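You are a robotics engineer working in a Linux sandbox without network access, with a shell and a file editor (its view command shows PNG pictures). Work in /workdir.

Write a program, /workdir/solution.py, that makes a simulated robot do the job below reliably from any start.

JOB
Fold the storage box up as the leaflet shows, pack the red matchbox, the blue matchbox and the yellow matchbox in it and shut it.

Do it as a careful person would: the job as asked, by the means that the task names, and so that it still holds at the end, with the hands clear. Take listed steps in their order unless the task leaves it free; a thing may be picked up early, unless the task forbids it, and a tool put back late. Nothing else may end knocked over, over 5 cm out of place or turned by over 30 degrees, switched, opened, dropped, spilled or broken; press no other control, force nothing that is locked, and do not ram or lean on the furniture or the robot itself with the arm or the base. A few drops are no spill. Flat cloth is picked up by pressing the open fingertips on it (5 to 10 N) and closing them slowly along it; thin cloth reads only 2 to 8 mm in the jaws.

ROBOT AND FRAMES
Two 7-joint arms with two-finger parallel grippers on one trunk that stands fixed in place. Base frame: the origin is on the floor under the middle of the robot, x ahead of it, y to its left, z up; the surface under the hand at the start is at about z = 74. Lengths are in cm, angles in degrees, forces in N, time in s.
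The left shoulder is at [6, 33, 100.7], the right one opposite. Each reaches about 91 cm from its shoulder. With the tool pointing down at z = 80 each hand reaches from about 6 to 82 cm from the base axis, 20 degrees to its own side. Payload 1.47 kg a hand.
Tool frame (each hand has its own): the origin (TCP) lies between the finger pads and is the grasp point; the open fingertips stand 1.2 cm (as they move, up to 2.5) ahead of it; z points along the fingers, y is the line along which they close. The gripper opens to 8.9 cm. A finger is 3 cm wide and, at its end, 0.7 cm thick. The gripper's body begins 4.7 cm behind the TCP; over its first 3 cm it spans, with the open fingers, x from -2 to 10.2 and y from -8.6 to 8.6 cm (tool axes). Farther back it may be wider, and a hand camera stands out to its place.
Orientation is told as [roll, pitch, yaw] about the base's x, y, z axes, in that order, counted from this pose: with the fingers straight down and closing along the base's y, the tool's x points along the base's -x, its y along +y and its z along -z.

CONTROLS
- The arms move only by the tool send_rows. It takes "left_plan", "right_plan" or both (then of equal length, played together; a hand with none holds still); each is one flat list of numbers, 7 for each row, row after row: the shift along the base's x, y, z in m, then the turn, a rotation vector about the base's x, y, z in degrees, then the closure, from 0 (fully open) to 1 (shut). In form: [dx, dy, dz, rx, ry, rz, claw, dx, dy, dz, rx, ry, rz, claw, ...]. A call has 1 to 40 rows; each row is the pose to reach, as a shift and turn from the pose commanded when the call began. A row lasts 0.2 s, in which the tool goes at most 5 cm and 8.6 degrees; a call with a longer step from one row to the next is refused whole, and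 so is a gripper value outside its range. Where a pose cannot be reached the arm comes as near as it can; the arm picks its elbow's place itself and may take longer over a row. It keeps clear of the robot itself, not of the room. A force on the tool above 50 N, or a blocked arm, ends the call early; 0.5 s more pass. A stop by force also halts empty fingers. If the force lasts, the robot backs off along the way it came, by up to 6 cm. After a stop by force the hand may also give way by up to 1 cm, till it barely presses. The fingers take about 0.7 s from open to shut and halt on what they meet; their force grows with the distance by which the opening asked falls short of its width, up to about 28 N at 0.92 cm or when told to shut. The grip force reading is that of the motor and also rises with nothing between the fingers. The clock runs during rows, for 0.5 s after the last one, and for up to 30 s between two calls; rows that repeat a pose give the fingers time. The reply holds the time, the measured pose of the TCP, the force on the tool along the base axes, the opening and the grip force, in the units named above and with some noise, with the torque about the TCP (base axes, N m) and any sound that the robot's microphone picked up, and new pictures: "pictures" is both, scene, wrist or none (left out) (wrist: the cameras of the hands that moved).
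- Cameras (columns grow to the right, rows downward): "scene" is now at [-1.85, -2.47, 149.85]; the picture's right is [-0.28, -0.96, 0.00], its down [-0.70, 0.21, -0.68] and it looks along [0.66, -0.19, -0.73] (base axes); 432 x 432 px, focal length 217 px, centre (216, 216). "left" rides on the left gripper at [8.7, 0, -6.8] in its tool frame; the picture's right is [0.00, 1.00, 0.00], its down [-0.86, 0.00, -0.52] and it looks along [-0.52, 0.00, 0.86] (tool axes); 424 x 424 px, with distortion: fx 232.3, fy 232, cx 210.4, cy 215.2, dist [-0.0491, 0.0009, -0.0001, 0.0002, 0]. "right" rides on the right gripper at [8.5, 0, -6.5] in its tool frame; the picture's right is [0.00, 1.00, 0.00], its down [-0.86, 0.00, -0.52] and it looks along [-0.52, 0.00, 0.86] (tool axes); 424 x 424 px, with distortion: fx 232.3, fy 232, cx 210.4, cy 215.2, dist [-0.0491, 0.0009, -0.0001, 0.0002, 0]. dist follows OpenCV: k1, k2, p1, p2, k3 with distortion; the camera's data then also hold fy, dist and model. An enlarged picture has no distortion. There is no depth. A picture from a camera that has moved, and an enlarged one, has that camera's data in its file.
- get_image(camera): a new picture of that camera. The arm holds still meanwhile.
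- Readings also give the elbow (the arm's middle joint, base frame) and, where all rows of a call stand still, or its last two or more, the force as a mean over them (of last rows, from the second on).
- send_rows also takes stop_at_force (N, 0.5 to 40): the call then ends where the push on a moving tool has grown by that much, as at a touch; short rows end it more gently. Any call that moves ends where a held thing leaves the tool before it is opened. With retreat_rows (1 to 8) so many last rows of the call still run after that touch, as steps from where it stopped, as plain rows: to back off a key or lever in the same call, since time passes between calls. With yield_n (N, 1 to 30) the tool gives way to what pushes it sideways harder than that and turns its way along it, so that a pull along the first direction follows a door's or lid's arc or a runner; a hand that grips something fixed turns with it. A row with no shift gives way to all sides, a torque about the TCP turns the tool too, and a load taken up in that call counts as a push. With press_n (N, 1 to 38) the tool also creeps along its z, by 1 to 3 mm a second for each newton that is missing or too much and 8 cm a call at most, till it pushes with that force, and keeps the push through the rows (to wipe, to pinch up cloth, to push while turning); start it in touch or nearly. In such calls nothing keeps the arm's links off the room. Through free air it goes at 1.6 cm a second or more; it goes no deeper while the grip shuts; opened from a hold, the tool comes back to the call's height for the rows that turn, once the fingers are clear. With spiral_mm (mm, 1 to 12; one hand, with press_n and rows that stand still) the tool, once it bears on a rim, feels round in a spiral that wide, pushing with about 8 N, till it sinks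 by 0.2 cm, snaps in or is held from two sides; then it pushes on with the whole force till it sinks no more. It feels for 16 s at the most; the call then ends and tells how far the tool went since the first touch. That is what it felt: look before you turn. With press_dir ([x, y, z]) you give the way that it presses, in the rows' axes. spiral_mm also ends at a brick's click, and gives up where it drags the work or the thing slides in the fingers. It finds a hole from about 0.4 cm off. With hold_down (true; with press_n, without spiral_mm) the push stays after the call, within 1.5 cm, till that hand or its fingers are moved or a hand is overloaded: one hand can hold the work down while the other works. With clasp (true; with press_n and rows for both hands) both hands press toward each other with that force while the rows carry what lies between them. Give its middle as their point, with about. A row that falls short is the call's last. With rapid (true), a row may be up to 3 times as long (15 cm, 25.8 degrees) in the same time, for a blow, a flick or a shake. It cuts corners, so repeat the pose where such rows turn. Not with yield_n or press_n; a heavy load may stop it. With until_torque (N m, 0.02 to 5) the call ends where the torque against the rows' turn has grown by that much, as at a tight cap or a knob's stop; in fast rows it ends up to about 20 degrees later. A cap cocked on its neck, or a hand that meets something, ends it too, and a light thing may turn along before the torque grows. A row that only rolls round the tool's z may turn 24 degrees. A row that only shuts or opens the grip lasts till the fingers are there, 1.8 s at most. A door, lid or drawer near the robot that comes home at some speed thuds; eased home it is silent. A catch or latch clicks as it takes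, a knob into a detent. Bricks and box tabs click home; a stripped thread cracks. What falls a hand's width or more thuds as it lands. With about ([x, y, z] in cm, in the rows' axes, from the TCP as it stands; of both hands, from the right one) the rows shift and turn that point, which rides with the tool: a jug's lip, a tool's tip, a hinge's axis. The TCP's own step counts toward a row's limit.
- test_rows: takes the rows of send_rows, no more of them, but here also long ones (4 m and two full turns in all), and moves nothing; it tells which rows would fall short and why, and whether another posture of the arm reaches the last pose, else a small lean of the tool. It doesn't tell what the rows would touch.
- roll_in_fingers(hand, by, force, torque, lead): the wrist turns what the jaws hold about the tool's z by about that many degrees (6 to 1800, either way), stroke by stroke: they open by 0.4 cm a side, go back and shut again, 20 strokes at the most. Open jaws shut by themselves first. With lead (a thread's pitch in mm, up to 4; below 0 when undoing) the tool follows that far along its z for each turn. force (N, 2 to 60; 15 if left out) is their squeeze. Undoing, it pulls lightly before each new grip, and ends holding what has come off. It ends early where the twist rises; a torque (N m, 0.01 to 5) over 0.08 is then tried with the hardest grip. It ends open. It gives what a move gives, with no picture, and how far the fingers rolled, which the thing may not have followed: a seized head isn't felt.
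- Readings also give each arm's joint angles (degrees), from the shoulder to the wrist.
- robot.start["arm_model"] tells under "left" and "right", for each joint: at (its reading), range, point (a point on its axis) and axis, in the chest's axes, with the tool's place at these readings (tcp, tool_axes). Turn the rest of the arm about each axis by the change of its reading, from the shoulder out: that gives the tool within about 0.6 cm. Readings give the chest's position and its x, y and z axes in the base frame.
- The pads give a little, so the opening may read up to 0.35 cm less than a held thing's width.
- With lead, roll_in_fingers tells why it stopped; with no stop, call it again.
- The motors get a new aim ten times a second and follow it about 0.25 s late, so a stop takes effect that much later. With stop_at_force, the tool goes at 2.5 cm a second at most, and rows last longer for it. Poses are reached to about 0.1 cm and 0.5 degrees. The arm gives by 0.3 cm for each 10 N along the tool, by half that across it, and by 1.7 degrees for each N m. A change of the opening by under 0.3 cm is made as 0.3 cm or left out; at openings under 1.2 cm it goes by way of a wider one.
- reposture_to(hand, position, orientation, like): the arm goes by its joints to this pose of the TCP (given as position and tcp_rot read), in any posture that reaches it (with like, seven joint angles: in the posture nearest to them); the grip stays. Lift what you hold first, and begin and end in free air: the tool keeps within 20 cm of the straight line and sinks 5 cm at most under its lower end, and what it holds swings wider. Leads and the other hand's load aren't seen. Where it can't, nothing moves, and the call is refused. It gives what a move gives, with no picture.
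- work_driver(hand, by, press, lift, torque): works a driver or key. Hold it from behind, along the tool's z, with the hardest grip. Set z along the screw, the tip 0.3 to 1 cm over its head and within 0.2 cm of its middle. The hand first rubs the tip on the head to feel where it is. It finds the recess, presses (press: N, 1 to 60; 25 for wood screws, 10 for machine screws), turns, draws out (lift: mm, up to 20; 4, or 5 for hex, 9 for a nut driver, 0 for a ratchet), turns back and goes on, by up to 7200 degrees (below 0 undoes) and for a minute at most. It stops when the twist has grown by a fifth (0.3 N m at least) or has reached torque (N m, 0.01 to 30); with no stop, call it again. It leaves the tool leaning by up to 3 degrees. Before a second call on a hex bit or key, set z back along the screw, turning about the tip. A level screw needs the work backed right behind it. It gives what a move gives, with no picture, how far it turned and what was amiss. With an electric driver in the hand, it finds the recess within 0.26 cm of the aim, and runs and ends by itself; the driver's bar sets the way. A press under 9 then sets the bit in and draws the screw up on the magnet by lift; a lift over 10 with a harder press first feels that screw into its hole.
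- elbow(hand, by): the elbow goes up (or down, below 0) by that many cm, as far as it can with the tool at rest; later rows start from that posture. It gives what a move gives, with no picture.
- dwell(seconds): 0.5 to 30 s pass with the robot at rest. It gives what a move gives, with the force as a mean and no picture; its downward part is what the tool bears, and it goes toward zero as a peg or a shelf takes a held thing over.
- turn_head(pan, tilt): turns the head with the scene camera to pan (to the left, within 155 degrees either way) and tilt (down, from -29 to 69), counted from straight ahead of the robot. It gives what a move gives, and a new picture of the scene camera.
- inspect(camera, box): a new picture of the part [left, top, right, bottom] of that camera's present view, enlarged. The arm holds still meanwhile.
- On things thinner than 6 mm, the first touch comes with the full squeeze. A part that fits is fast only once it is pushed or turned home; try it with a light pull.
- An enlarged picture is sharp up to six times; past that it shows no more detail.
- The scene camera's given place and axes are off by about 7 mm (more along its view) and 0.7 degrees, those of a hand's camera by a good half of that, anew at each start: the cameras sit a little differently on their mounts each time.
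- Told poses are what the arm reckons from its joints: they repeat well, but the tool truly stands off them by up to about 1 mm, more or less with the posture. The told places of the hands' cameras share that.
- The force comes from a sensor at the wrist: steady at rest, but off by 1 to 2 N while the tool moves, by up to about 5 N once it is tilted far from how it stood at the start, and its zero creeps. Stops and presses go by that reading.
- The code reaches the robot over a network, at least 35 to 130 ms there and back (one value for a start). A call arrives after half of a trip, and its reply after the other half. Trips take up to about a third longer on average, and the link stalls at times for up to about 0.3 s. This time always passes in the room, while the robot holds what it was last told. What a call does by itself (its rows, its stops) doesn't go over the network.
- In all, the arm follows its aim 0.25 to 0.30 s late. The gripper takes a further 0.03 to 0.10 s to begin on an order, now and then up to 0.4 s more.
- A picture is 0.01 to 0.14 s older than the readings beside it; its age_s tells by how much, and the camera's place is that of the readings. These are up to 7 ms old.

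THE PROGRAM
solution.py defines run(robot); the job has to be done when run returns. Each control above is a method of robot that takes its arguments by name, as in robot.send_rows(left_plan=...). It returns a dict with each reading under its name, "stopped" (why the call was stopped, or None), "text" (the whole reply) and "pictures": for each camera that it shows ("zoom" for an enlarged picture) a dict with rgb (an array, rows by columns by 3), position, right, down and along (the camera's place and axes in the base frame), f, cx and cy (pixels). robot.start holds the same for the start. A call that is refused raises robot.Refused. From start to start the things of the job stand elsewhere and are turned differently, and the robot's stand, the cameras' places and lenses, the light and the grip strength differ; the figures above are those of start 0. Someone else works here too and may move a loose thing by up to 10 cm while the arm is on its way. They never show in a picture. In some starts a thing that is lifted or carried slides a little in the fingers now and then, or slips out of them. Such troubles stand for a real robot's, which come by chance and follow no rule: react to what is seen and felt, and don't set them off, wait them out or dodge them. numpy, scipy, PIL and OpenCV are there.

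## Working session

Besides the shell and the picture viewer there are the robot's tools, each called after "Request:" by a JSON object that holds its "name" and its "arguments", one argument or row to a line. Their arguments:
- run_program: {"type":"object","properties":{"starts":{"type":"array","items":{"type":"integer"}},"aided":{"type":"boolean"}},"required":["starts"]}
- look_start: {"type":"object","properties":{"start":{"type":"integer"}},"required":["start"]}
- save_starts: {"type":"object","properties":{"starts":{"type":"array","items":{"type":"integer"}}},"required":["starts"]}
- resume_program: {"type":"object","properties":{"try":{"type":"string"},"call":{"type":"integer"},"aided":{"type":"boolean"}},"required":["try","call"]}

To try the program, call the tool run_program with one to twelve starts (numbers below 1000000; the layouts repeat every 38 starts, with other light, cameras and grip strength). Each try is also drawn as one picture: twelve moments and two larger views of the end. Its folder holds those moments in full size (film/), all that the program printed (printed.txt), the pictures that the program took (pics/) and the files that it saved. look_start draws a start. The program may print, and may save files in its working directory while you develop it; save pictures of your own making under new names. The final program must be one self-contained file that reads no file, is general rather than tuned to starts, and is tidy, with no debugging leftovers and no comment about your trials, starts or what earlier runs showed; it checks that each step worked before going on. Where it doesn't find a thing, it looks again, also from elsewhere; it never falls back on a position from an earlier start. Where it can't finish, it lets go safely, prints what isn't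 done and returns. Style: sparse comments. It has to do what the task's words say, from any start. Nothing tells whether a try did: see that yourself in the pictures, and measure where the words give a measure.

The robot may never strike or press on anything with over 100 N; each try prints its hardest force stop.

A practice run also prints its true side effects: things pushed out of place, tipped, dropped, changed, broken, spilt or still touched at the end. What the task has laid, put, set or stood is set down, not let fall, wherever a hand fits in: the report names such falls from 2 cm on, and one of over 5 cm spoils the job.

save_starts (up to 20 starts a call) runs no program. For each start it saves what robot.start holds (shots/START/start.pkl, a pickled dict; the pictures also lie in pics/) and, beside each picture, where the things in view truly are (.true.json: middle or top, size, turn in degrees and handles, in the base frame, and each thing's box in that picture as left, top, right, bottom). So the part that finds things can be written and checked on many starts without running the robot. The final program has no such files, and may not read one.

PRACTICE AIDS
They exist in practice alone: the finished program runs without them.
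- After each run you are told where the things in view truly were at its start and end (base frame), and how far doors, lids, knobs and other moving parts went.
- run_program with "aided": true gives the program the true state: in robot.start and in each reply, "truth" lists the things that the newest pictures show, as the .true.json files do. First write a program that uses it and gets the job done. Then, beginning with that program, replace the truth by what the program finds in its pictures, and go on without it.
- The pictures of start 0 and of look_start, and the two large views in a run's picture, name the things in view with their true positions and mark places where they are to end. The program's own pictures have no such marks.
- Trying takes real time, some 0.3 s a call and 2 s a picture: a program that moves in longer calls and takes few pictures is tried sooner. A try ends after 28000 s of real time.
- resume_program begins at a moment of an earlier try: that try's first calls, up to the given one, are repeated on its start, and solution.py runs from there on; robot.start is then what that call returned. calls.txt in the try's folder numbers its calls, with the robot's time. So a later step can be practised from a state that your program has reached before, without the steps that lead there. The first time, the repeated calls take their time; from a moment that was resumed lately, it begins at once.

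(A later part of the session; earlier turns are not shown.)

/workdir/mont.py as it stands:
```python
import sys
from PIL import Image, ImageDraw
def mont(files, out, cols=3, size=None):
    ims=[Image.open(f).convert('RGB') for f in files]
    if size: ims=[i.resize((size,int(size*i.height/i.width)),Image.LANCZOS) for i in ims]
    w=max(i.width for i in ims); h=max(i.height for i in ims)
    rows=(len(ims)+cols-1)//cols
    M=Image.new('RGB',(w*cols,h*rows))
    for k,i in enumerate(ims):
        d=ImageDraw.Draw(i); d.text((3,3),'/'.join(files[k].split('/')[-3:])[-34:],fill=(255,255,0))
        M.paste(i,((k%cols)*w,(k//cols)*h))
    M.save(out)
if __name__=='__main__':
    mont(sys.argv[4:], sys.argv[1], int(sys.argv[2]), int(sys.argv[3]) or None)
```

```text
truly, parts that move: storage box right inner wall turns from 90 (shut) to 0 (open) degrees: 0 at the start, 0 to 98.9 on the way, 89.9 at the end; storage box right front ear turns from 90 (shut) to 0 (open) degrees: -0 at the start, -5.3 to 160.6 on the way, 89.5 at the end; storage box right wall top turns from 90 (shut) to 0 (open) degrees: 0 at the start, 0 to 103.6 on the way, 89.4 at the end; storage box right outer wall turns from 90 (shut) to 0 (open) degrees: -0 at the start, -0 to 90.4 on the way, 89.5 at the end; storage box left inner wall turns from 90 (shut) to 0 (open) degrees: 0 at the start, 0 to 107.2 on the way, 90.9 at the end; storage box right back ear turns from 90 (shut) to 0 (open) degrees: 0 at the start, -3.8 to 161.5 on the way, 89.5 at the end; storage box left wall top turns from 90 (shut) to 0 (open) degrees: 0 at the start, -0.3 to 102.5 on the way, 88.4 at the end; storage box front wall turns from 90 (shut) to 0 (open) degrees: 0 at the start, 0 to 140.3 on the way, 89.7 at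 the end
The box is folded, packed and shut.

start 117: the program ran to its end; ended at 1127 s after 577 calls; force stops 0; side effects: none; picture: runs/093_start117/film.png
truly, at the start (base frame, cm): storage box middle [42.8, -18.4, 74.1], turned -124.0 degrees; red matchbox middle [69.7, 1.3, 74.8], turned -34.0 degrees; storage box inside top [43.1, -18.6, 74.2], turned -124.0 degrees; blue matchbox middle [60.9, -47.0, 74.8], turned 7.0 degrees; yellow matchbox middle [62.0, 0.0, 74.8], turned 114.0 degrees; short paste brush middle [49.4, 6.5, 83.6], turned -90.0 degrees; yellow little drawer middle [41.0, 15.5, 79.2], turned 0.0 degrees; glue pot middle [48.5, 6.5, 77.3], turned -90.0 degrees; red little drawer middle [54.5, 15.0, 79.2], turned -86.0 degrees; storage box left front ear middle [42.2, -5.1, 74.1], turned to -0.0 degrees (shut 90.0, open 0.0); storage box left inner wall middle [52.3, -4.1, 74.1], turned to 0.0 degrees (shut 90.0, open 0.0); storage box left wall top middle [50.7, -6.5, 74.1], turned to 0.0 degrees (shut 90.0, open 0.0); storage box right back ear middle [43.5, -31.6, 74.1], turned to 0.0 degrees (shut 90.0, open 0.0); storage box right outer wall middle [36.5, -27.8, 74.1], turned to -0.0 degrees (shut 90.0, open 0.0); storage box right wall top middle [34.9, -30.2, 74.1], turned to 0.0 degrees (shut 90.0, open 0.0); storage box left outer wall middle [49.1, -9.0, 74.1], turned to -0.0 degrees (shut 90.0, open 0.0)
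truly, at the end (base frame, cm): storage box middle [36.3, -33.0, 74.1], turned -76.0 degrees; red matchbox middle [37.2, -37.9, 75.0], turned 15.0 degrees; yellow matchbox middle [36.2, -33.1, 75.0], turned -167.0 degrees; storage box left wall top middle [34.3, -24.9, 79.5], turned to 88.6 degrees (shut 90.0, open 0.0); storage box right wall top middle [38.3, -41.1, 79.5], turned to 88.5 degrees (shut 90.0, open 0.0); storage box left front ear middle [31.4, -25.6, 76.7], turned to 89.5 degrees (shut 90.0, open 0.0); storage box right front ear middle [35.3, -41.8, 76.7], turned to 89.5 degrees (shut 90.0, open 0.0); storage box left outer wall middle [34.3, -24.6, 76.8], turned to 89.5 degrees (shut 90.0, open 0.0); storage box right outer wall middle [38.3, -41.4, 76.8], turned to 89.5 degrees (shut 90.0, open 0.0); storage box left lid wing middle [34.4, -25.5, 77.3], turned to 89.8 degrees (shut 90.0, open 0.0); storage box right lid wing middle [38.1, -40.6, 77.3], turned to 88.9 degrees (shut 90.0, open 0.0); storage box left inner wall middle [34.4, -25.1, 76.9], turned to 90.7 degrees (shut 90.0, open 0.0); storage box left back ear middle [37.3, -24.2, 76.6], turned to 89.5 degrees (shut 90.0, open 0.0); storage box lid middle [36.4, -33.0, 79.3], turned to 91.5 degrees (shut 90.0, open 0.0); storage box front wall middle [31.1, -34.3, 76.8], turned to 89.7 degrees (shut 90.0, open 0.0); storage box tuck flap middle [31.3, -34.2, 76.7], turned to 88.0 degrees (shut 90.0, open 0.0)
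truly, parts that move: storage box left front ear turns from 90 (shut) to 0 (open) degrees: -0 at the start, -7.4 to 164.8 on the way, 89.5 at the end; storage box left inner wall turns from 90 (shut) to 0 (open) degrees: 0 at the start, 0 to 105.6 on the way, 90.7 at the end; storage box left wall top turns from 90 (shut) to 0 (open) degrees: 0 at the start, -0.4 to 103.1 on the way, 88.6 at the end; storage box right back ear turns from 90 (shut) to 0 (open) degrees: 0 at the start, -4.2 to 161.3 on the way, 89.5 at the end; storage box right outer wall turns from 90 (shut) to 0 (open) degrees: -0 at the start, -0 to 90.4 on the way, 89.5 at the end; storage box right wall top turns from 90 (shut) to 0 (open) degrees: 0 at the start, 0 to 103.6 on the way, 88.5 at the end; storage box left outer wall turns from 90 (shut) to 0 (open) degrees: -0 at the start, -0 to 90.5 on the way, 89.5 at the end; storage box right inner wall turns from 90 (shut) to 0 (open) degrees: 0 at the start, 0 to 97 on the way, 90.7 at the end
The box is folded, packed and shut.

start 118: the program ran to its end; ended at 1442 s after 725 calls; force stops 0; side effects: none; picture: runs/093_start118/film.png
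truly, at the start (base frame, cm): storage box middle [63.0, -24.2, 74.1], turned -58.0 degrees; red matchbox middle [78.1, -0.3, 74.8], turned 7.0 degrees; storage box inside top [63.3, -24.0, 74.2], turned -58.0 degrees; blue matchbox middle [66.3, -48.7, 74.8], turned 126.0 degrees; yellow matchbox middle [83.6, -7.4, 75.0], turned -58.0 degrees; yellow little drawer middle [61.0, 10.5, 79.2], turned 0.0 degrees; short paste brush middle [69.4, 1.5, 83.6], turned -90.0 degrees; storage box left inner wall middle [53.9, -9.7, 74.1], turned to 0.0 degrees (shut 90.0, open 0.0); glue pot middle [68.5, 1.5, 77.3], turned -90.0 degrees; storage box left wall top middle [55.4, -12.1, 74.1], turned to 0.0 degrees (shut 90.0, open 0.0); storage box left outer wall middle [57.0, -14.6, 74.1], turned to 0.0 degrees (shut 90.0, open 0.0); storage box left back ear middle [64.0, -11.0, 74.1], turned to 0.0 degrees (shut 90.0, open 0.0); red little drawer middle [74.5, 10.0, 79.2], turned -86.0 degrees; storage box left front ear middle [50.6, -19.3, 74.1], turned to -0.0 degrees (shut 90.0, open 0.0); storage box left lid wing middle [71.5, -7.4, 74.1], turned to 0.0 degrees (shut 90.0, open 0.0); storage box front wall middle [56.2, -28.5, 74.1], turned to 0.0 degrees (shut 90.0, open 0.0)
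truly, at the end (base frame, cm): storage box middle [54.4, -26.2, 74.1], turned -82.0 degrees; red matchbox middle [54.9, -31.0, 75.0], turned 9.0 degrees; storage box inside top [54.7, -26.1, 74.2], turned -82.0 degrees; yellow matchbox middle [54.2, -26.0, 75.0], turned 8.0 degrees; storage box right wall top middle [55.6, -34.4, 79.5], turned to 88.5 degrees (shut 90.0, open 0.0); storage box left wall top middle [53.1, -17.9, 79.5], turned to 88.7 degrees (shut 90.0, open 0.0); storage box right outer wall middle [55.6, -34.7, 76.8], turned to 89.5 degrees (shut 90.0, open 0.0); storage box left front ear middle [50.1, -18.3, 76.7], turned to 89.5 degrees (shut 90.0, open 0.0); storage box right lid wing middle [55.4, -33.8, 77.3], turned to 91.2 degrees (shut 90.0, open 0.0); storage box right inner wall middle [55.5, -34.2, 76.9], turned to 90.7 degrees (shut 90.0, open 0.0); storage box left outer wall middle [53.1, -17.6, 76.8], turned to 89.5 degrees (shut 90.0, open 0.0); storage box left lid wing middle [53.2, -18.5, 77.3], turned to 89.5 degrees (shut 90.0, open 0.0); storage box left inner wall middle [53.2, -18.2, 76.9], turned to 90.5 degrees (shut 90.0, open 0.0); storage box right back ear middle [58.5, -34.0, 76.6], turned to 89.5 degrees (shut 90.0, open 0.0); storage box left back ear middle [56.1, -17.5, 76.6], turned to 89.5 degrees (shut 90.0, open 0.0); yellow little drawer middle [61.0, 10.5, 79.2], turned 0.0 degrees
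truly, parts that move: storage box left inner wall turns from 90 (shut) to 0 (open) degrees: 0 at the start, 0 to 93.8 on the way, 90.5 at the end; storage box left wall top turns from 90 (shut) to 0 (open) degrees: 0 at the start, -0.3 to 100.2 on the way, 88.7 at the end; storage box left outer wall turns from 90 (shut) to 0 (open) degrees: 0 at the start, -0.1 to 90.5 on the way, 89.5 at the end; storage box left back ear turns from 90 (shut) to 0 (open) degrees: 0 at the start, -3.9 to 159.3 on the way, 89.5 at the end; storage box left front ear turns from 90 (shut) to 0 (open) degrees: -0 at the start, -5.7 to 162.2 on the way, 89.5 at the end; storage box left lid wing turns from 90 (shut) to 0 (open) degrees: 0 at the start, -3.8 to 151.2 on the way, 89.5 at the end; storage box front wall turns from 90 (shut) to 0 (open) degrees: 0 at the start, 0 to 140.5 on the way, 89.7 at the end; storage box right front ear turns from 90 (shut) to 0 (open) degrees: -0 at the start, -5.7 to 163.8 on the way, 89.5 at the end
The box is folded, packed and shut.

start 119: the program ran to its end; ended at 1164 s after 603 calls; force stops 0; side effects: none; picture: runs/093_start119/film.png
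truly, at the start (base frame, cm): storage box middle [60.3, -25.2, 74.1], turned -76.0 degrees; red matchbox middle [70.0, -3.0, 74.8], turned 65.0 degrees; storage box inside top [60.7, -25.1, 74.2], turned -76.0 degrees; blue matchbox middle [80.9, -42.1, 74.8], turned 77.0 degrees; yellow matchbox middle [76.6, 4.8, 74.8], turned -146.0 degrees; short edging strip middle [66.5, 48.3, 75.7], turned -2.0 degrees; short edging strip middle [66.5, 45.2, 75.7], turned 2.0 degrees; long edging strip middle [66.5, 42.1, 75.7], turned 1.0 degrees; storage box front wall middle [52.6, -27.1, 74.1], turned to 0.0 degrees (shut 90.0, open 0.0); storage box left front ear middle [50.1, -16.8, 74.1], turned to -0.0 degrees (shut 90.0, open 0.0); little chest middle [69.5, 30.7, 78.4], turned -90.0 degrees; storage box right front ear middle [55.2, -37.5, 74.1], turned to -0.0 degrees (shut 90.0, open 0.0); storage box left outer wall middle [57.6, -14.3, 74.1], turned to -0.0 degrees (shut 90.0, open 0.0); storage box left wall top middle [56.9, -11.4, 74.1], turned to 0.0 degrees (shut 90.0, open 0.0); storage box left inner wall middle [56.2, -8.6, 74.1], turned to 0.0 degrees (shut 90.0, open 0.0); storage box right outer wall middle [63.0, -36.2, 74.1], turned to -0.0 degrees (shut 90.0, open 0.0)
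truly, at the end (base frame, cm): storage box right wall top middle [54.7, -34.6, 79.5], turned to 88.6 degrees (shut 90.0, open 0.0); storage box left wall top middle [52.8, -18.0, 79.5], turned to 88.4 degrees (shut 90.0, open 0.0); storage box right outer wall middle [54.8, -34.9, 76.8], turned to 89.5 degrees (shut 90.0, open 0.0); storage box left outer wall middle [52.7, -17.8, 76.8], turned to 89.5 degrees (shut 90.0, open 0.0); storage box right lid wing middle [54.6, -34.1, 77.3], turned to 88.9 degrees (shut 90.0, open 0.0); storage box left inner wall middle [52.8, -18.3, 76.9], turned to 90.9 degrees (shut 90.0, open 0.0); storage box lid middle [53.8, -26.3, 79.3], turned to 91.5 degrees (shut 90.0, open 0.0); short paste brush middle [69.4, 6.5, 83.6], turned -90.0 degrees; storage box front wall middle [48.4, -27.0, 76.8], turned to 89.7 degrees (shut 90.0, open 0.0); yellow little drawer middle [61.0, 15.5, 79.2], turned 0.0 degrees; glue pot middle [68.5, 6.5, 77.3], turned -90.0 degrees; red little drawer middle [74.5, 15.0, 79.2], turned -86.0 degrees; orange round tray middle [49.7, -86.6, 75.2], turned -168.0 degrees; green round tray middle [60.5, -86.6, 75.2], turned 174.0 degrees; little chest middle [69.5, 30.7, 78.4], turned -90.0 degrees
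truly, parts that move: storage box front wall turns from 90 (shut) to 0 (open) degrees: 0 at the start, 0 to 139.4 on the way, 89.7 at the end; storage box left front ear turns from 90 (shut) to 0 (open) degrees: -0 at the start, -3.7 to 162.8 on the way, 89.5 at the end; storage box right front ear turns from 90 (shut) to 0 (open) degrees: -0 at the start, -3.7 to 160.5 on the way, 89.5 at the end; storage box left outer wall turns from 90 (shut) to 0 (open) degrees: -0 at the start, -0.1 to 90.5 on the way, 89.5 at the end; storage box left wall top turns from 90 (shut) to 0 (open) degrees: 0 at the start, -0.3 to 102.2 on the way, 88.4 at the end; storage box left inner wall turns from 90 (shut) to 0 (open) degrees: 0 at the start, 0 to 107.9 on the way, 90.9 at the end; storage box right outer wall turns from 90 (shut) to 0 (open) degrees: -0 at the start, -0 to 89.9 on the way, 89.5 at the end; storage box right wall top turns from 90 (shut) to 0 (open) degrees: 0 at the start, -0.1 to 101.1 on the way, 88.6 at the end
The box is folded, packed and shut.

start 120: the program ran to its end; ended at 1087 s after 573 calls; force stops 0; side effects: none; picture: runs/093_start120/film.png
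truly, at the start (base frame, cm): storage box middle [51.4, -25.6, 74.1], turned -118.0 degrees; red matchbox middle [49.8, -3.8, 74.8], turned -103.0 degrees; storage box inside top [51.8, -25.8, 74.2], turned -118.0 degrees; blue matchbox middle [66.1, -47.9, 74.8], turned -98.0 degrees; yellow matchbox middle [65.4, -2.7, 74.8], turned -151.0 degrees; short paste brush middle [59.4, 6.5, 83.6], turned -90.0 degrees; yellow little drawer middle [51.0, 15.5, 79.2], turned 0.0 degrees; glue pot middle [58.5, 6.5, 77.3], turned -90.0 degrees; red little drawer middle [64.5, 15.0, 79.2], turned -86.0 degrees; storage box left front ear middle [49.4, -12.5, 74.1], turned to -0.0 degrees (shut 90.0, open 0.0); storage box left inner wall middle [59.4, -10.5, 74.1], turned to 0.0 degrees (shut 90.0, open 0.0); storage box left wall top middle [58.1, -13.0, 74.1], turned to 0.0 degrees (shut 90.0, open 0.0); storage box right front ear middle [39.5, -31.4, 74.1], turned to -0.0 degrees (shut 90.0, open 0.0); storage box left outer wall middle [56.7, -15.6, 74.1], turned to -0.0 degrees (shut 90.0, open 0.0); storage box right outer wall middle [46.2, -35.6, 74.1], turned to -0.0 degrees (shut 90.0, open 0.0); storage box right wall top middle [44.8, -38.2, 74.1], turned to 0.0 degrees (shut 90.0, open 0.0)
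truly, at the end (base frame, cm): storage box middle [44.9, -29.8, 74.1], turned -78.0 degrees; red matchbox middle [45.8, -34.9, 75.0], turned -167.0 degrees; yellow matchbox middle [44.8, -30.0, 75.0], turned -169.0 degrees; storage box right wall top middle [46.6, -38.0, 79.5], turned to 88.5 degrees (shut 90.0, open 0.0); storage box left wall top middle [43.2, -21.6, 79.5], turned to 88.7 degrees (shut 90.0, open 0.0); storage box left front ear middle [40.2, -22.2, 76.6], turned to 89.5 degrees (shut 90.0, open 0.0); storage box right outer wall middle [46.6, -38.2, 76.8], turned to 89.5 degrees (shut 90.0, open 0.0); storage box left outer wall middle [43.2, -21.3, 76.8], turned to 89.5 degrees (shut 90.0, open 0.0); storage box right lid wing middle [46.4, -37.4, 77.3], turned to 88.9 degrees (shut 90.0, open 0.0); storage box left lid wing middle [43.3, -22.2, 77.3], turned to 89.9 degrees (shut 90.0, open 0.0); storage box left inner wall middle [43.3, -21.8, 76.9], turned to 90.5 degrees (shut 90.0, open 0.0); storage box left back ear middle [46.1, -21.0, 76.6], turned to 89.5 degrees (shut 90.0, open 0.0); storage box lid middle [44.9, -29.8, 79.3], turned to 91.5 degrees (shut 90.0, open 0.0); storage box front wall middle [39.6, -30.8, 76.8], turned to 89.8 degrees (shut 90.0, open 0.0); storage box tuck flap middle [39.8, -30.8, 76.7], turned to 88.0 degrees (shut 90.0, open 0.0); short paste brush middle [59.4, 6.5, 83.6], turned -90.0 degrees
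truly, parts that move: storage box left front ear turns from 90 (shut) to 0 (open) degrees: -0 at the start, -7.9 to 161.8 on the way, 89.5 at the end; storage box left inner wall turns from 90 (shut) to 0 (open) degrees: 0 at the start, 0 to 96 on the way, 90.5 at the end; storage box left wall top turns from 90 (shut) to 0 (open) degrees: 0 at the start, -0.3 to 102.7 on the way, 88.7 at the end; storage box right front ear turns from 90 (shut) to 0 (open) degrees: -0 at the start, -7.9 to 164.5 on the way, 89.5 at the end; storage box left outer wall turns from 90 (shut) to 0 (open) degrees: -0 at the start, -0.1 to 90.5 on the way, 89.5 at the end; storage box right outer wall turns from 90 (shut) to 0 (open) degrees: -0 at the start, -0 to 90.4 on the way, 89.5 at the end; storage box right wall top turns from 90 (shut) to 0 (open) degrees: 0 at the start, 0 to 103.6 on the way, 88.5 at the end; storage box right inner wall turns from 90 (shut) to 0 (open) degrees: 0 at the start, 0 to 100.2 on the way, 90.8 at the end
The box is folded, packed and shut.

start 122: the program ran to its end; ended at 1045 s after 538 calls; force stops 0; side effects: none; picture: runs/093_start122/film.png
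truly, at the start (base frame, cm): storage box middle [41.8, -28.1, 74.1], turned -97.0 degrees; red matchbox middle [52.6, -4.8, 74.8], turned -145.0 degrees; storage box inside top [42.2, -28.1, 74.2], turned -97.0 degrees; blue matchbox middle [61.4, -42.6, 75.0], turned -24.0 degrees; yellow matchbox middle [56.2, 6.1, 74.8], turned 66.0 degrees; short paste brush middle [49.4, 6.5, 83.6], turned -90.0 degrees; glue pot middle [48.5, 6.5, 77.3], turned -90.0 degrees; storage box right inner wall middle [39.6, -45.0, 74.1], turned to 0.0 degrees (shut 90.0, open 0.0); yellow little drawer middle [41.0, 15.5, 79.2], turned 0.0 degrees; storage box right wall top middle [40.0, -42.2, 74.1], turned to 0.0 degrees (shut 90.0, open 0.0); storage box left inner wall middle [44.0, -11.1, 74.1], turned to 0.0 degrees (shut 90.0, open 0.0); storage box right outer wall middle [40.4, -39.3, 74.1], turned to 0.0 degrees (shut 90.0, open 0.0); storage box left wall top middle [43.7, -13.9, 74.1], turned to -0.0 degrees (shut 90.0, open 0.0); storage box right back ear middle [48.3, -39.7, 74.1], turned to 0.0 degrees (shut 90.0, open 0.0); storage box left front ear middle [35.4, -16.5, 74.1], turned to -0.0 degrees (shut 90.0, open 0.0); storage box left outer wall middle [43.3, -16.8, 74.1], turned to -0.0 degrees (shut 90.0, open 0.0)
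truly, at the end (base frame, cm): storage box middle [36.8, -33.1, 74.1], turned -76.0 degrees; red matchbox middle [37.8, -37.7, 75.0], turned -163.0 degrees; storage box inside top [37.2, -33.0, 74.2], turned -76.0 degrees; blue matchbox middle [35.5, -28.6, 75.0], turned 12.0 degrees; yellow matchbox middle [36.5, -33.2, 75.0], turned 13.0 degrees; storage box right wall top middle [38.8, -41.2, 79.5], turned to 88.5 degrees (shut 90.0, open 0.0); storage box left wall top middle [34.8, -25.0, 79.5], turned to 88.3 degrees (shut 90.0, open 0.0); storage box right front ear middle [35.8, -42.0, 76.7], turned to 89.5 degrees (shut 90.0, open 0.0); storage box left front ear middle [31.8, -25.7, 76.7], turned to 89.5 degrees (shut 90.0, open 0.0); storage box right outer wall middle [38.8, -41.5, 76.8], turned to 89.5 degrees (shut 90.0, open 0.0); storage box left outer wall middle [34.7, -24.8, 76.8], turned to 89.5 degrees (shut 90.0, open 0.0); storage box right lid wing middle [38.6, -40.6, 77.3], turned to 91.7 degrees (shut 90.0, open 0.0); storage box left lid wing middle [34.9, -25.6, 77.3], turned to 90.8 degrees (shut 90.0, open 0.0); storage box right inner wall middle [38.7, -41.0, 76.9], turned to 91.0 degrees (shut 90.0, open 0.0); storage box left inner wall middle [34.8, -25.3, 76.9], turned to 91.0 degrees (shut 90.0, open 0.0); storage box right back ear middle [41.7, -40.5, 76.6], turned to 89.5 degrees (shut 90.0, open 0.0)
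truly, parts that move: storage box right inner wall turns from 90 (shut) to 0 (open) degrees: 0 at the start, -0.1 to 93.7 on the way, 91 at the end; storage box right wall top turns from 90 (shut) to 0 (open) degrees: 0 at the start, 0 to 103.7 on the way, 88.5 at the end; storage box left inner wall turns from 90 (shut) to 0 (open) degrees: 0 at the start, 0 to 103.3 on the way, 91 at the end; storage box right outer wall turns from 90 (shut) to 0 (open) degrees: 0 at the start, 0 to 90.4 on the way, 89.5 at the end; storage box left wall top turns from 90 (shut) to 0 (open) degrees: -0 at the start, -0.3 to 102.4 on the way, 88.3 at the end; storage box right back ear turns from 90 (shut) to 0 (open) degrees: 0 at the start, -4.1 to 161.1 on the way, 89.5 at the end; storage box left front ear turns from 90 (shut) to 0 (open) degrees: -0 at the start, -9.3 to 160.5 on the way, 89.5 at the end; storage box left outer wall turns from 90 (shut) to 0 (open) degrees: -0 at the start, -0.1 to 90.5 on the way, 89.5 at the end
The box is folded, packed and shut.

start 128: the program ran to its end; ended at 1090 s after 593 calls; force stops 0; side effects: none; picture: runs/093_start128/film.png
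truly, at the start (base frame, cm): storage box middle [38.8, -14.5, 74.1], turned -90.0 degrees; red matchbox middle [70.5, 2.7, 74.8], turned -21.0 degrees; storage box inside top [39.2, -14.5, 74.2], turned -90.0 degrees; blue matchbox middle [54.1, -37.8, 74.8], turned -96.0 degrees; yellow matchbox middle [56.5, -4.2, 75.0], turned 159.0 degrees; short paste brush middle [49.4, 6.5, 83.6], turned -90.0 degrees; red little drawer middle [54.5, 15.0, 79.2], turned -86.0 degrees; glue pot middle [48.5, 6.5, 77.3], turned -90.0 degrees; yellow little drawer middle [41.0, 15.5, 79.2], turned 0.0 degrees; storage box right inner wall middle [38.7, -31.6, 74.1], turned to -0.0 degrees (shut 90.0, open 0.0); storage box right wall top middle [38.7, -28.7, 74.1], turned to -0.0 degrees (shut 90.0, open 0.0); storage box left inner wall middle [38.9, 2.6, 74.1], turned to 0.0 degrees (shut 90.0, open 0.0); storage box left back ear middle [46.8, -3.9, 74.1], turned to 0.0 degrees (shut 90.0, open 0.0); storage box right outer wall middle [38.7, -25.8, 74.1], turned to -0.0 degrees (shut 90.0, open 0.0); storage box left wall top middle [38.9, -0.3, 74.1], turned to 0.0 degrees (shut 90.0, open 0.0); storage box left lid wing middle [55.0, -4.9, 74.1], turned to -0.0 degrees (shut 90.0, open 0.0)
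truly, at the end (base frame, cm): storage box middle [36.2, -33.4, 74.1], turned -75.0 degrees; red matchbox middle [37.1, -38.2, 75.0], turned 15.0 degrees; yellow matchbox middle [35.9, -33.5, 75.0], turned -166.0 degrees; storage box right wall top middle [38.3, -41.5, 79.5], turned to 89.1 degrees (shut 90.0, open 0.0); storage box left wall top middle [34.0, -25.3, 79.5], turned to 88.3 degrees (shut 90.0, open 0.0); storage box left front ear middle [31.1, -26.1, 76.7], turned to 89.5 degrees (shut 90.0, open 0.0); storage box right outer wall middle [38.4, -41.7, 76.8], turned to 89.5 degrees (shut 90.0, open 0.0); storage box left outer wall middle [34.0, -25.1, 76.8], turned to 89.5 degrees (shut 90.0, open 0.0); storage box right lid wing middle [38.1, -40.9, 77.3], turned to 90.9 degrees (shut 90.0, open 0.0); storage box left lid wing middle [34.2, -25.9, 77.3], turned to 90.6 degrees (shut 90.0, open 0.0); storage box left inner wall middle [34.1, -25.6, 76.9], turned to 91.0 degrees (shut 90.0, open 0.0); storage box right back ear middle [41.2, -40.7, 76.6], turned to 89.5 degrees (shut 90.0, open 0.0); storage box left back ear middle [36.9, -24.5, 76.6], turned to 89.5 degrees (shut 90.0, open 0.0); storage box lid middle [36.2, -33.4, 79.3], turned to 91.5 degrees (shut 90.0, open 0.0); storage box front wall middle [31.0, -34.8, 76.8], turned to 89.7 degrees (shut 90.0, open 0.0); storage box tuck flap middle [31.2, -34.7, 76.7], turned to 88.0 degrees (shut 90.0, open 0.0)
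truly, parts that move: storage box right inner wall turns from 90 (shut) to 0 (open) degrees: -0 at the start, -0.1 to 98.2 on the way, 90.2 at the end; storage box right wall top turns from 90 (shut) to 0 (open) degrees: -0 at the start, -0.1 to 103.5 on the way, 89.1 at the end; storage box left inner wall turns from 90 (shut) to 0 (open) degrees: 0 at the start, 0 to 107.9 on the way, 91 at the end; storage box left back ear turns from 90 (shut) to 0 (open) degrees: 0 at the start, -3.8 to 161.7 on the way, 89.5 at the end; storage box right outer wall turns from 90 (shut) to 0 (open) degrees: -0 at the start, -0 to 90.4 on the way, 89.5 at the end; storage box left wall top turns from 90 (shut) to 0 (open) degrees: 0 at the start, -0.4 to 101.7 on the way, 88.3 at the end; storage box left lid wing turns from 90 (shut) to 0 (open) degrees: -0 at the start, -3.6 to 153.2 on the way, 90.6 at the end; storage box right back ear turns from 90 (shut) to 0 (open) degrees: 0 at the start, -3.7 to 161 on the way, 89.5 at the end
The box is folded, packed and shut.

start 129: the program ran to its end; ended at 1227 s after 626 calls; force stops 0; side effects: none; picture: runs/093_start129/film.png
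truly, at the start (base frame, cm): storage box middle [32.5, -21.2, 74.1], turned -96.0 degrees; red matchbox middle [55.6, -9.5, 74.8], turned -41.0 degrees; storage box inside top [32.9, -21.2, 74.2], turned -96.0 degrees; blue matchbox middle [41.8, -44.5, 74.8], turned 148.0 degrees; yellow matchbox middle [52.9, -0.7, 74.8], turned -157.0 degrees; short paste brush middle [44.4, 1.5, 83.6], turned -90.0 degrees; storage box right back ear middle [39.2, -32.6, 74.1], turned to 0.0 degrees (shut 90.0, open 0.0); storage box right inner wall middle [30.7, -38.2, 74.1], turned to 0.0 degrees (shut 90.0, open 0.0); storage box right wall top middle [31.0, -35.3, 74.1], turned to 0.0 degrees (shut 90.0, open 0.0); storage box right outer wall middle [31.3, -32.4, 74.1], turned to -0.0 degrees (shut 90.0, open 0.0); storage box right lid wing middle [47.5, -32.6, 74.1], turned to 0.0 degrees (shut 90.0, open 0.0); glue pot middle [43.5, 1.5, 77.3], turned -90.0 degrees; yellow little drawer middle [36.0, 10.5, 79.2], turned 0.0 degrees; storage box left inner wall middle [34.4, -4.2, 74.1], turned to 0.0 degrees (shut 90.0, open 0.0); storage box left wall top middle [34.1, -7.0, 74.1], turned to 0.0 degrees (shut 90.0, open 0.0); storage box left back ear middle [41.5, -11.4, 74.1], turned to 0.0 degrees (shut 90.0, open 0.0)
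truly, at the end (base frame, cm): storage box middle [36.6, -32.8, 74.1], turned -75.0 degrees; red matchbox middle [37.5, -37.5, 75.0], turned 16.0 degrees; storage box inside top [36.9, -32.7, 74.2], turned -75.0 degrees; blue matchbox middle [35.1, -28.6, 75.0], turned -165.0 degrees; yellow matchbox middle [36.3, -33.0, 75.0], turned -165.0 degrees; storage box left wall top middle [34.4, -24.7, 79.5], turned to 88.0 degrees (shut 90.0, open 0.0); storage box right wall top middle [38.7, -40.9, 79.5], turned to 89.2 degrees (shut 90.0, open 0.0); storage box left front ear middle [31.5, -25.5, 76.7], turned to 89.5 degrees (shut 90.0, open 0.0); storage box right front ear middle [35.8, -41.7, 76.7], turned to 89.5 degrees (shut 90.0, open 0.0); storage box left outer wall middle [34.4, -24.5, 76.8], turned to 89.5 degrees (shut 90.0, open 0.0); storage box right outer wall middle [38.8, -41.2, 76.8], turned to 89.5 degrees (shut 90.0, open 0.0); storage box right lid wing middle [38.5, -40.4, 77.3], turned to 89.6 degrees (shut 90.0, open 0.0); storage box left lid wing middle [34.5, -25.4, 77.3], turned to 91.0 degrees (shut 90.0, open 0.0); storage box left inner wall middle [34.5, -25.0, 76.9], turned to 91.2 degrees (shut 90.0, open 0.0); storage box right inner wall middle [38.6, -40.7, 76.9], turned to 90.1 degrees (shut 90.0, open 0.0); storage box right back ear middle [41.6, -40.2, 76.6], turned to 89.5 degrees (shut 90.0, open 0.0)
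truly, parts that move: storage box right back ear turns from 90 (shut) to 0 (open) degrees: 0 at the start, -4.1 to 160.3 on the way, 89.5 at the end; storage box right inner wall turns from 90 (shut) to 0 (open) degrees: 0 at the start, -0.2 to 99.6 on the way, 90.1 at the end; storage box right wall top turns from 90 (shut) to 0 (open) degrees: 0 at the start, -0.1 to 103.4 on the way, 89.2 at the end; storage box right outer wall turns from 90 (shut) to 0 (open) degrees: -0 at the start, -0 to 90.5 on the way, 89.5 at the end; storage box right lid wing turns from 90 (shut) to 0 (open) degrees: 0 at the start, -12.5 to 151.6 on the way, 89.6 at the end; storage box left inner wall turns from 90 (shut) to 0 (open) degrees: 0 at the start, 0 to 105 on the way, 91.2 at the end; storage box left wall top turns from 90 (shut) to 0 (open) degrees: 0 at the start, -0.4 to 98.4 on the way, 88 at the end; storage box left back ear turns from 90 (shut) to 0 (open) degrees: 0 at the start, -4.4 to 162 on the way, 89.5 at the end
Letting go because the right hand could not reach its pose.
Not clear yet because the right hand could not reach its pose.
The box is folded, packed and shut.

start 139: the program ran to its end; ended at 1113 s after 563 calls; force stops 0; side effects: none; picture: runs/093_start139/film.png
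truly, at the start (base frame, cm): storage box middle [38.1, -25.8, 74.1], turned -80.0 degrees; red matchbox middle [60.5, -15.5, 75.0], turned -7.0 degrees; storage box inside top [38.5, -25.8, 74.2], turned -80.0 degrees; blue matchbox middle [49.0, -54.9, 74.8], turned 30.0 degrees; yellow matchbox middle [61.0, -7.9, 74.8], turned -136.0 degrees; short paste brush middle [49.4, -3.5, 83.6], turned -90.0 degrees; storage box right inner wall middle [41.2, -42.7, 74.1], turned to -0.0 degrees (shut 90.0, open 0.0); storage box right wall top middle [40.7, -39.8, 74.1], turned to -0.0 degrees (shut 90.0, open 0.0); storage box right outer wall middle [40.2, -37.0, 74.1], turned to -0.0 degrees (shut 90.0, open 0.0); storage box right front ear middle [32.3, -37.8, 74.1], turned to -0.0 degrees (shut 90.0, open 0.0); yellow little drawer middle [41.0, 5.5, 79.2], turned 0.0 degrees; storage box right back ear middle [47.8, -34.9, 74.1], turned to -0.0 degrees (shut 90.0, open 0.0); glue pot middle [48.5, -3.5, 77.3], turned -90.0 degrees; red little drawer middle [54.5, 5.0, 79.2], turned -86.0 degrees; storage box left inner wall middle [35.0, -9.0, 74.1], turned to -0.0 degrees (shut 90.0, open 0.0); storage box left wall top middle [35.5, -11.9, 74.1], turned to -0.0 degrees (shut 90.0, open 0.0)
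truly, at the end (base frame, cm): storage box middle [36.5, -33.1, 74.1], turned -75.0 degrees; red matchbox middle [37.5, -38.1, 75.0], turned 16.0 degrees; storage box inside top [36.9, -33.0, 74.2], turned -75.0 degrees; yellow matchbox middle [36.2, -33.2, 75.0], turned -165.0 degrees; storage box right wall top middle [38.6, -41.2, 79.5], turned to 86.9 degrees (shut 90.0, open 0.0); storage box left wall top middle [34.3, -25.0, 79.5], turned to 88.8 degrees (shut 90.0, open 0.0); storage box right front ear middle [35.7, -42.0, 76.6], turned to 89.5 degrees (shut 90.0, open 0.0); storage box left front ear middle [31.4, -25.8, 76.6], turned to 89.5 degrees (shut 90.0, open 0.0); storage box right outer wall middle [38.7, -41.4, 76.8], turned to 89.5 degrees (shut 90.0, open 0.0); storage box left outer wall middle [34.3, -24.8, 76.8], turned to 89.5 degrees (shut 90.0, open 0.0); storage box right lid wing middle [38.4, -40.6, 77.3], turned to 91.0 degrees (shut 90.0, open 0.0); storage box right inner wall middle [38.6, -40.9, 76.9], turned to 92.5 degrees (shut 90.0, open 0.0); storage box left lid wing middle [34.4, -25.6, 77.3], turned to 90.1 degrees (shut 90.0, open 0.0); storage box left inner wall middle [34.4, -25.3, 76.9], turned to 90.5 degrees (shut 90.0, open 0.0); storage box right back ear middle [41.5, -40.4, 76.6], turned to 89.5 degrees (shut 90.0, open 0.0); storage box left back ear middle [37.2, -24.3, 76.6], turned to 89.5 degrees (shut 90.0, open 0.0)
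truly, parts that move: storage box right inner wall turns from 90 (shut) to 0 (open) degrees: -0 at the start, -0 to 95 on the way, 92.5 at the end; storage box right wall top turns from 90 (shut) to 0 (open) degrees: -0 at the start, -0 to 103.6 on the way, 86.9 at the end; storage box right outer wall turns from 90 (shut) to 0 (open) degrees: -0 at the start, -0 to 90.4 on the way, 89.5 at the end; storage box right front ear turns from 90 (shut) to 0 (open) degrees: -0 at the start, -7.3 to 164.6 on the way, 89.5 at the end; storage box right back ear turns from 90 (shut) to 0 (open) degrees: -0 at the start, -4 to 160.6 on the way, 89.5 at the end; storage box left inner wall turns from 90 (shut) to 0 (open) degrees: -0 at the start, -0 to 97.1 on the way, 90.5 at the end; storage box left wall top turns from 90 (shut) to 0 (open) degrees: -0 at the start, -0.4 to 103.1 on the way, 88.8 at the end; storage box front wall turns from 90 (shut) to 0 (open) degrees: 0 at the start, 0 to 141.3 on the way, 89.8 at the end
The box is folded, packed and shut.

start 188: the program ran to its end; ended at 1082 s after 541 calls; force stops 0; side effects: none; picture: runs/093_start188/film.png
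truly, at the start (base frame, cm): storage box middle [33.1, -30.5, 74.1], turned -104.0 degrees; red matchbox middle [50.5, -14.0, 74.8], turned 74.0 degrees; storage box inside top [33.4, -30.6, 74.2], turned -104.0 degrees; blue matchbox middle [48.5, -52.1, 74.8], turned 155.0 degrees; yellow matchbox middle [57.7, -3.2, 74.8], turned -70.0 degrees; short paste brush middle [44.4, 1.5, 83.6], turned -90.0 degrees; storage box right back ear middle [38.2, -42.7, 74.1], turned to 0.0 degrees (shut 90.0, open 0.0); storage box right inner wall middle [29.0, -47.1, 74.1], turned to 0.0 degrees (shut 90.0, open 0.0); storage box right wall top middle [29.7, -44.3, 74.1], turned to 0.0 degrees (shut 90.0, open 0.0); storage box right outer wall middle [30.4, -41.4, 74.1], turned to -0.0 degrees (shut 90.0, open 0.0); storage box right lid wing middle [46.4, -43.8, 74.1], turned to 0.0 degrees (shut 90.0, open 0.0); storage box right front ear middle [22.8, -38.9, 74.1], turned to -0.0 degrees (shut 90.0, open 0.0); storage box back wall middle [40.9, -32.4, 74.1], turned to -0.0 degrees (shut 90.0, open 0.0); glue pot middle [43.5, 1.5, 77.3], turned -90.0 degrees; storage box lid middle [48.6, -34.3, 74.1], turned to -0.0 degrees (shut 90.0, open 0.0); yellow little drawer middle [36.0, 10.5, 79.2], turned 0.0 degrees
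truly, at the end (base frame, cm): storage box middle [35.8, -32.8, 74.1], turned -75.0 degrees; red matchbox middle [36.6, -37.5, 75.0], turned 16.0 degrees; storage box inside top [36.2, -32.7, 74.2], turned -75.0 degrees; blue matchbox middle [34.3, -28.4, 75.0], turned -168.0 degrees; yellow matchbox middle [35.4, -32.9, 75.0], turned 15.0 degrees; storage box right wall top middle [37.9, -40.9, 79.5], turned to 86.9 degrees (shut 90.0, open 0.0); storage box left wall top middle [33.7, -24.7, 79.5], turned to 88.8 degrees (shut 90.0, open 0.0); storage box right front ear middle [35.0, -41.6, 76.7], turned to 89.5 degrees (shut 90.0, open 0.0); storage box left front ear middle [30.8, -25.5, 76.7], turned to 89.5 degrees (shut 90.0, open 0.0); storage box right outer wall middle [38.0, -41.1, 76.8], turned to 89.5 degrees (shut 90.0, open 0.0); storage box left outer wall middle [33.6, -24.5, 76.8], turned to 89.5 degrees (shut 90.0, open 0.0); storage box right lid wing middle [37.7, -40.3, 77.3], turned to 90.3 degrees (shut 90.0, open 0.0); storage box left lid wing middle [33.8, -25.3, 77.3], turned to 88.9 degrees (shut 90.0, open 0.0); storage box left inner wall middle [33.8, -25.0, 76.9], turned to 90.4 degrees (shut 90.0, open 0.0); storage box right back ear middle [40.8, -40.1, 76.6], turned to 89.5 degrees (shut 90.0, open 0.0); storage box left back ear middle [36.6, -23.9, 76.6], turned to 89.5 degrees (shut 90.0, open 0.0)
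truly, parts that move: storage box right back ear turns from 90 (shut) to 0 (open) degrees: 0 at the start, -4.5 to 161.9 on the way, 89.5 at the end; storage box right inner wall turns from 90 (shut) to 0 (open) degrees: 0 at the start, 0 to 94.4 on the way, 92.4 at the end; storage box right wall top turns from 90 (shut) to 0 (open) degrees: 0 at the start, 0 to 103.4 on the way, 86.9 at the end; storage box right outer wall turns from 90 (shut) to 0 (open) degrees: -0 at the start, -0 to 90.4 on the way, 89.5 at the end; storage box right lid wing turns from 90 (shut) to 0 (open) degrees: 0 at the start, -11.3 to 153.6 on the way, 90.3 at the end; storage box right front ear turns from 90 (shut) to 0 (open) degrees: -0 at the start, -9.8 to 161.6 on the way, 89.5 at the end; storage box back wall turns from 90 (shut) to 0 (open) degrees: -0 at the start, -0 to 90.8 on the way, 90.8 at the end; storage box lid turns from 90 (shut) to 0 (open) degrees: -0 at the start, -3 to 91.5 on the way, 91.5 at the end
The box is folded, packed and shut.
```

```bash
cd /workdir; S="114 115 116 117 118 119 120 122 128 129 139 188"; python mont.py tmp/end93.png 6 230 $(for s in $S; do ls runs/093_start$s/pics/*_right.png | tail -5 | head -1; done; for s in $S; do ls runs/093_start$s/pics/*_right.png | tail -1; done); for s in 129 118; do echo == $s; python - <<E
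L=[l.split() for l in open('runs/093_start$s/calls.txt')]
last=0;out=[]
for l in L:
    if l[3]=='get_image':
        out.append('%s(%s:+%d)'%(l[0],l[1].split('.')[0],int(l[0])-last)); last=int(l[0])
print(' '.join(out))
E
done
```

```text
== 129
4(5:+4) 6(10:+2) 8(13:+2) 13(19:+5) 23(33:+10) 26(38:+3) 36(57:+10) 38(61:+2) 49(85:+11) 51(88:+2) 60(112:+9) 65(116:+5) 75(133:+10) 77(136:+2) 89(157:+12) 113(218:+24) 129(248:+16) 170(338:+41) 195(395:+25) 222(452:+27) 242(498:+20) 262(538:+20) 296(597:+34) 315(632:+19) 337(674:+22) 359(724:+22) 379(765:+20) 419(851:+40) 451(913:+32) 458(920:+7) 473(945:+15) 480(953:+7) 495(975:+15) 502(983:+7) 517(1005:+15) 536(1045:+19) 552(1075:+16) 576(1136:+24) 595(1172:+19) 625(1222:+30)
== 118
4(5:+4) 6(11:+2) 8(14:+2) 13(19:+5) 23(33:+10) 25(38:+2) 36(65:+11) 45(85:+9) 47(87:+2) 56(104:+9) 58(106:+2) 65(118:+7) 67(119:+2) 76(142:+9) 78(144:+2) 87(165:+9) 89(166:+2) 98(188:+9) 100(189:+2) 109(210:+9) 111(211:+2) 120(233:+9) 123(237:+3) 133(255:+10) 135(260:+2) 144(283:+9) 146(285:+2) 155(309:+9) 157(310:+2) 166(334:+9) 168(335:+2) 177(359:+9) 179(361:+2) 188(384:+9) 190(386:+2) 199(409:+9) 201(411:+2) 210(433:+9) 212(435:+2) 221(457:+9) 223(458:+2) 232(481:+9) 234(482:+2) 243(503:+9) 245(504:+2) 254(525:+9) 257(528:+3) 267(547:+10) 269(550:+2) 279(567:+10) 300(620:+21) 314(642:+14) 355(733:+41) 380(787:+25) 407(847:+27) 427(890:+20) 447(931:+20) 467(967:+20) 492(1019:+25) 533(1096:+41) 566(1159:+33) 573(1167:+7) 588(1190:+15) 595(1197:+7) 610(1220:+15) 617(1228:+7) 635(1258:+18) 654(1299:+19) 670(1329:+16) 694(1386:+24) 724(1437:+30)
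```

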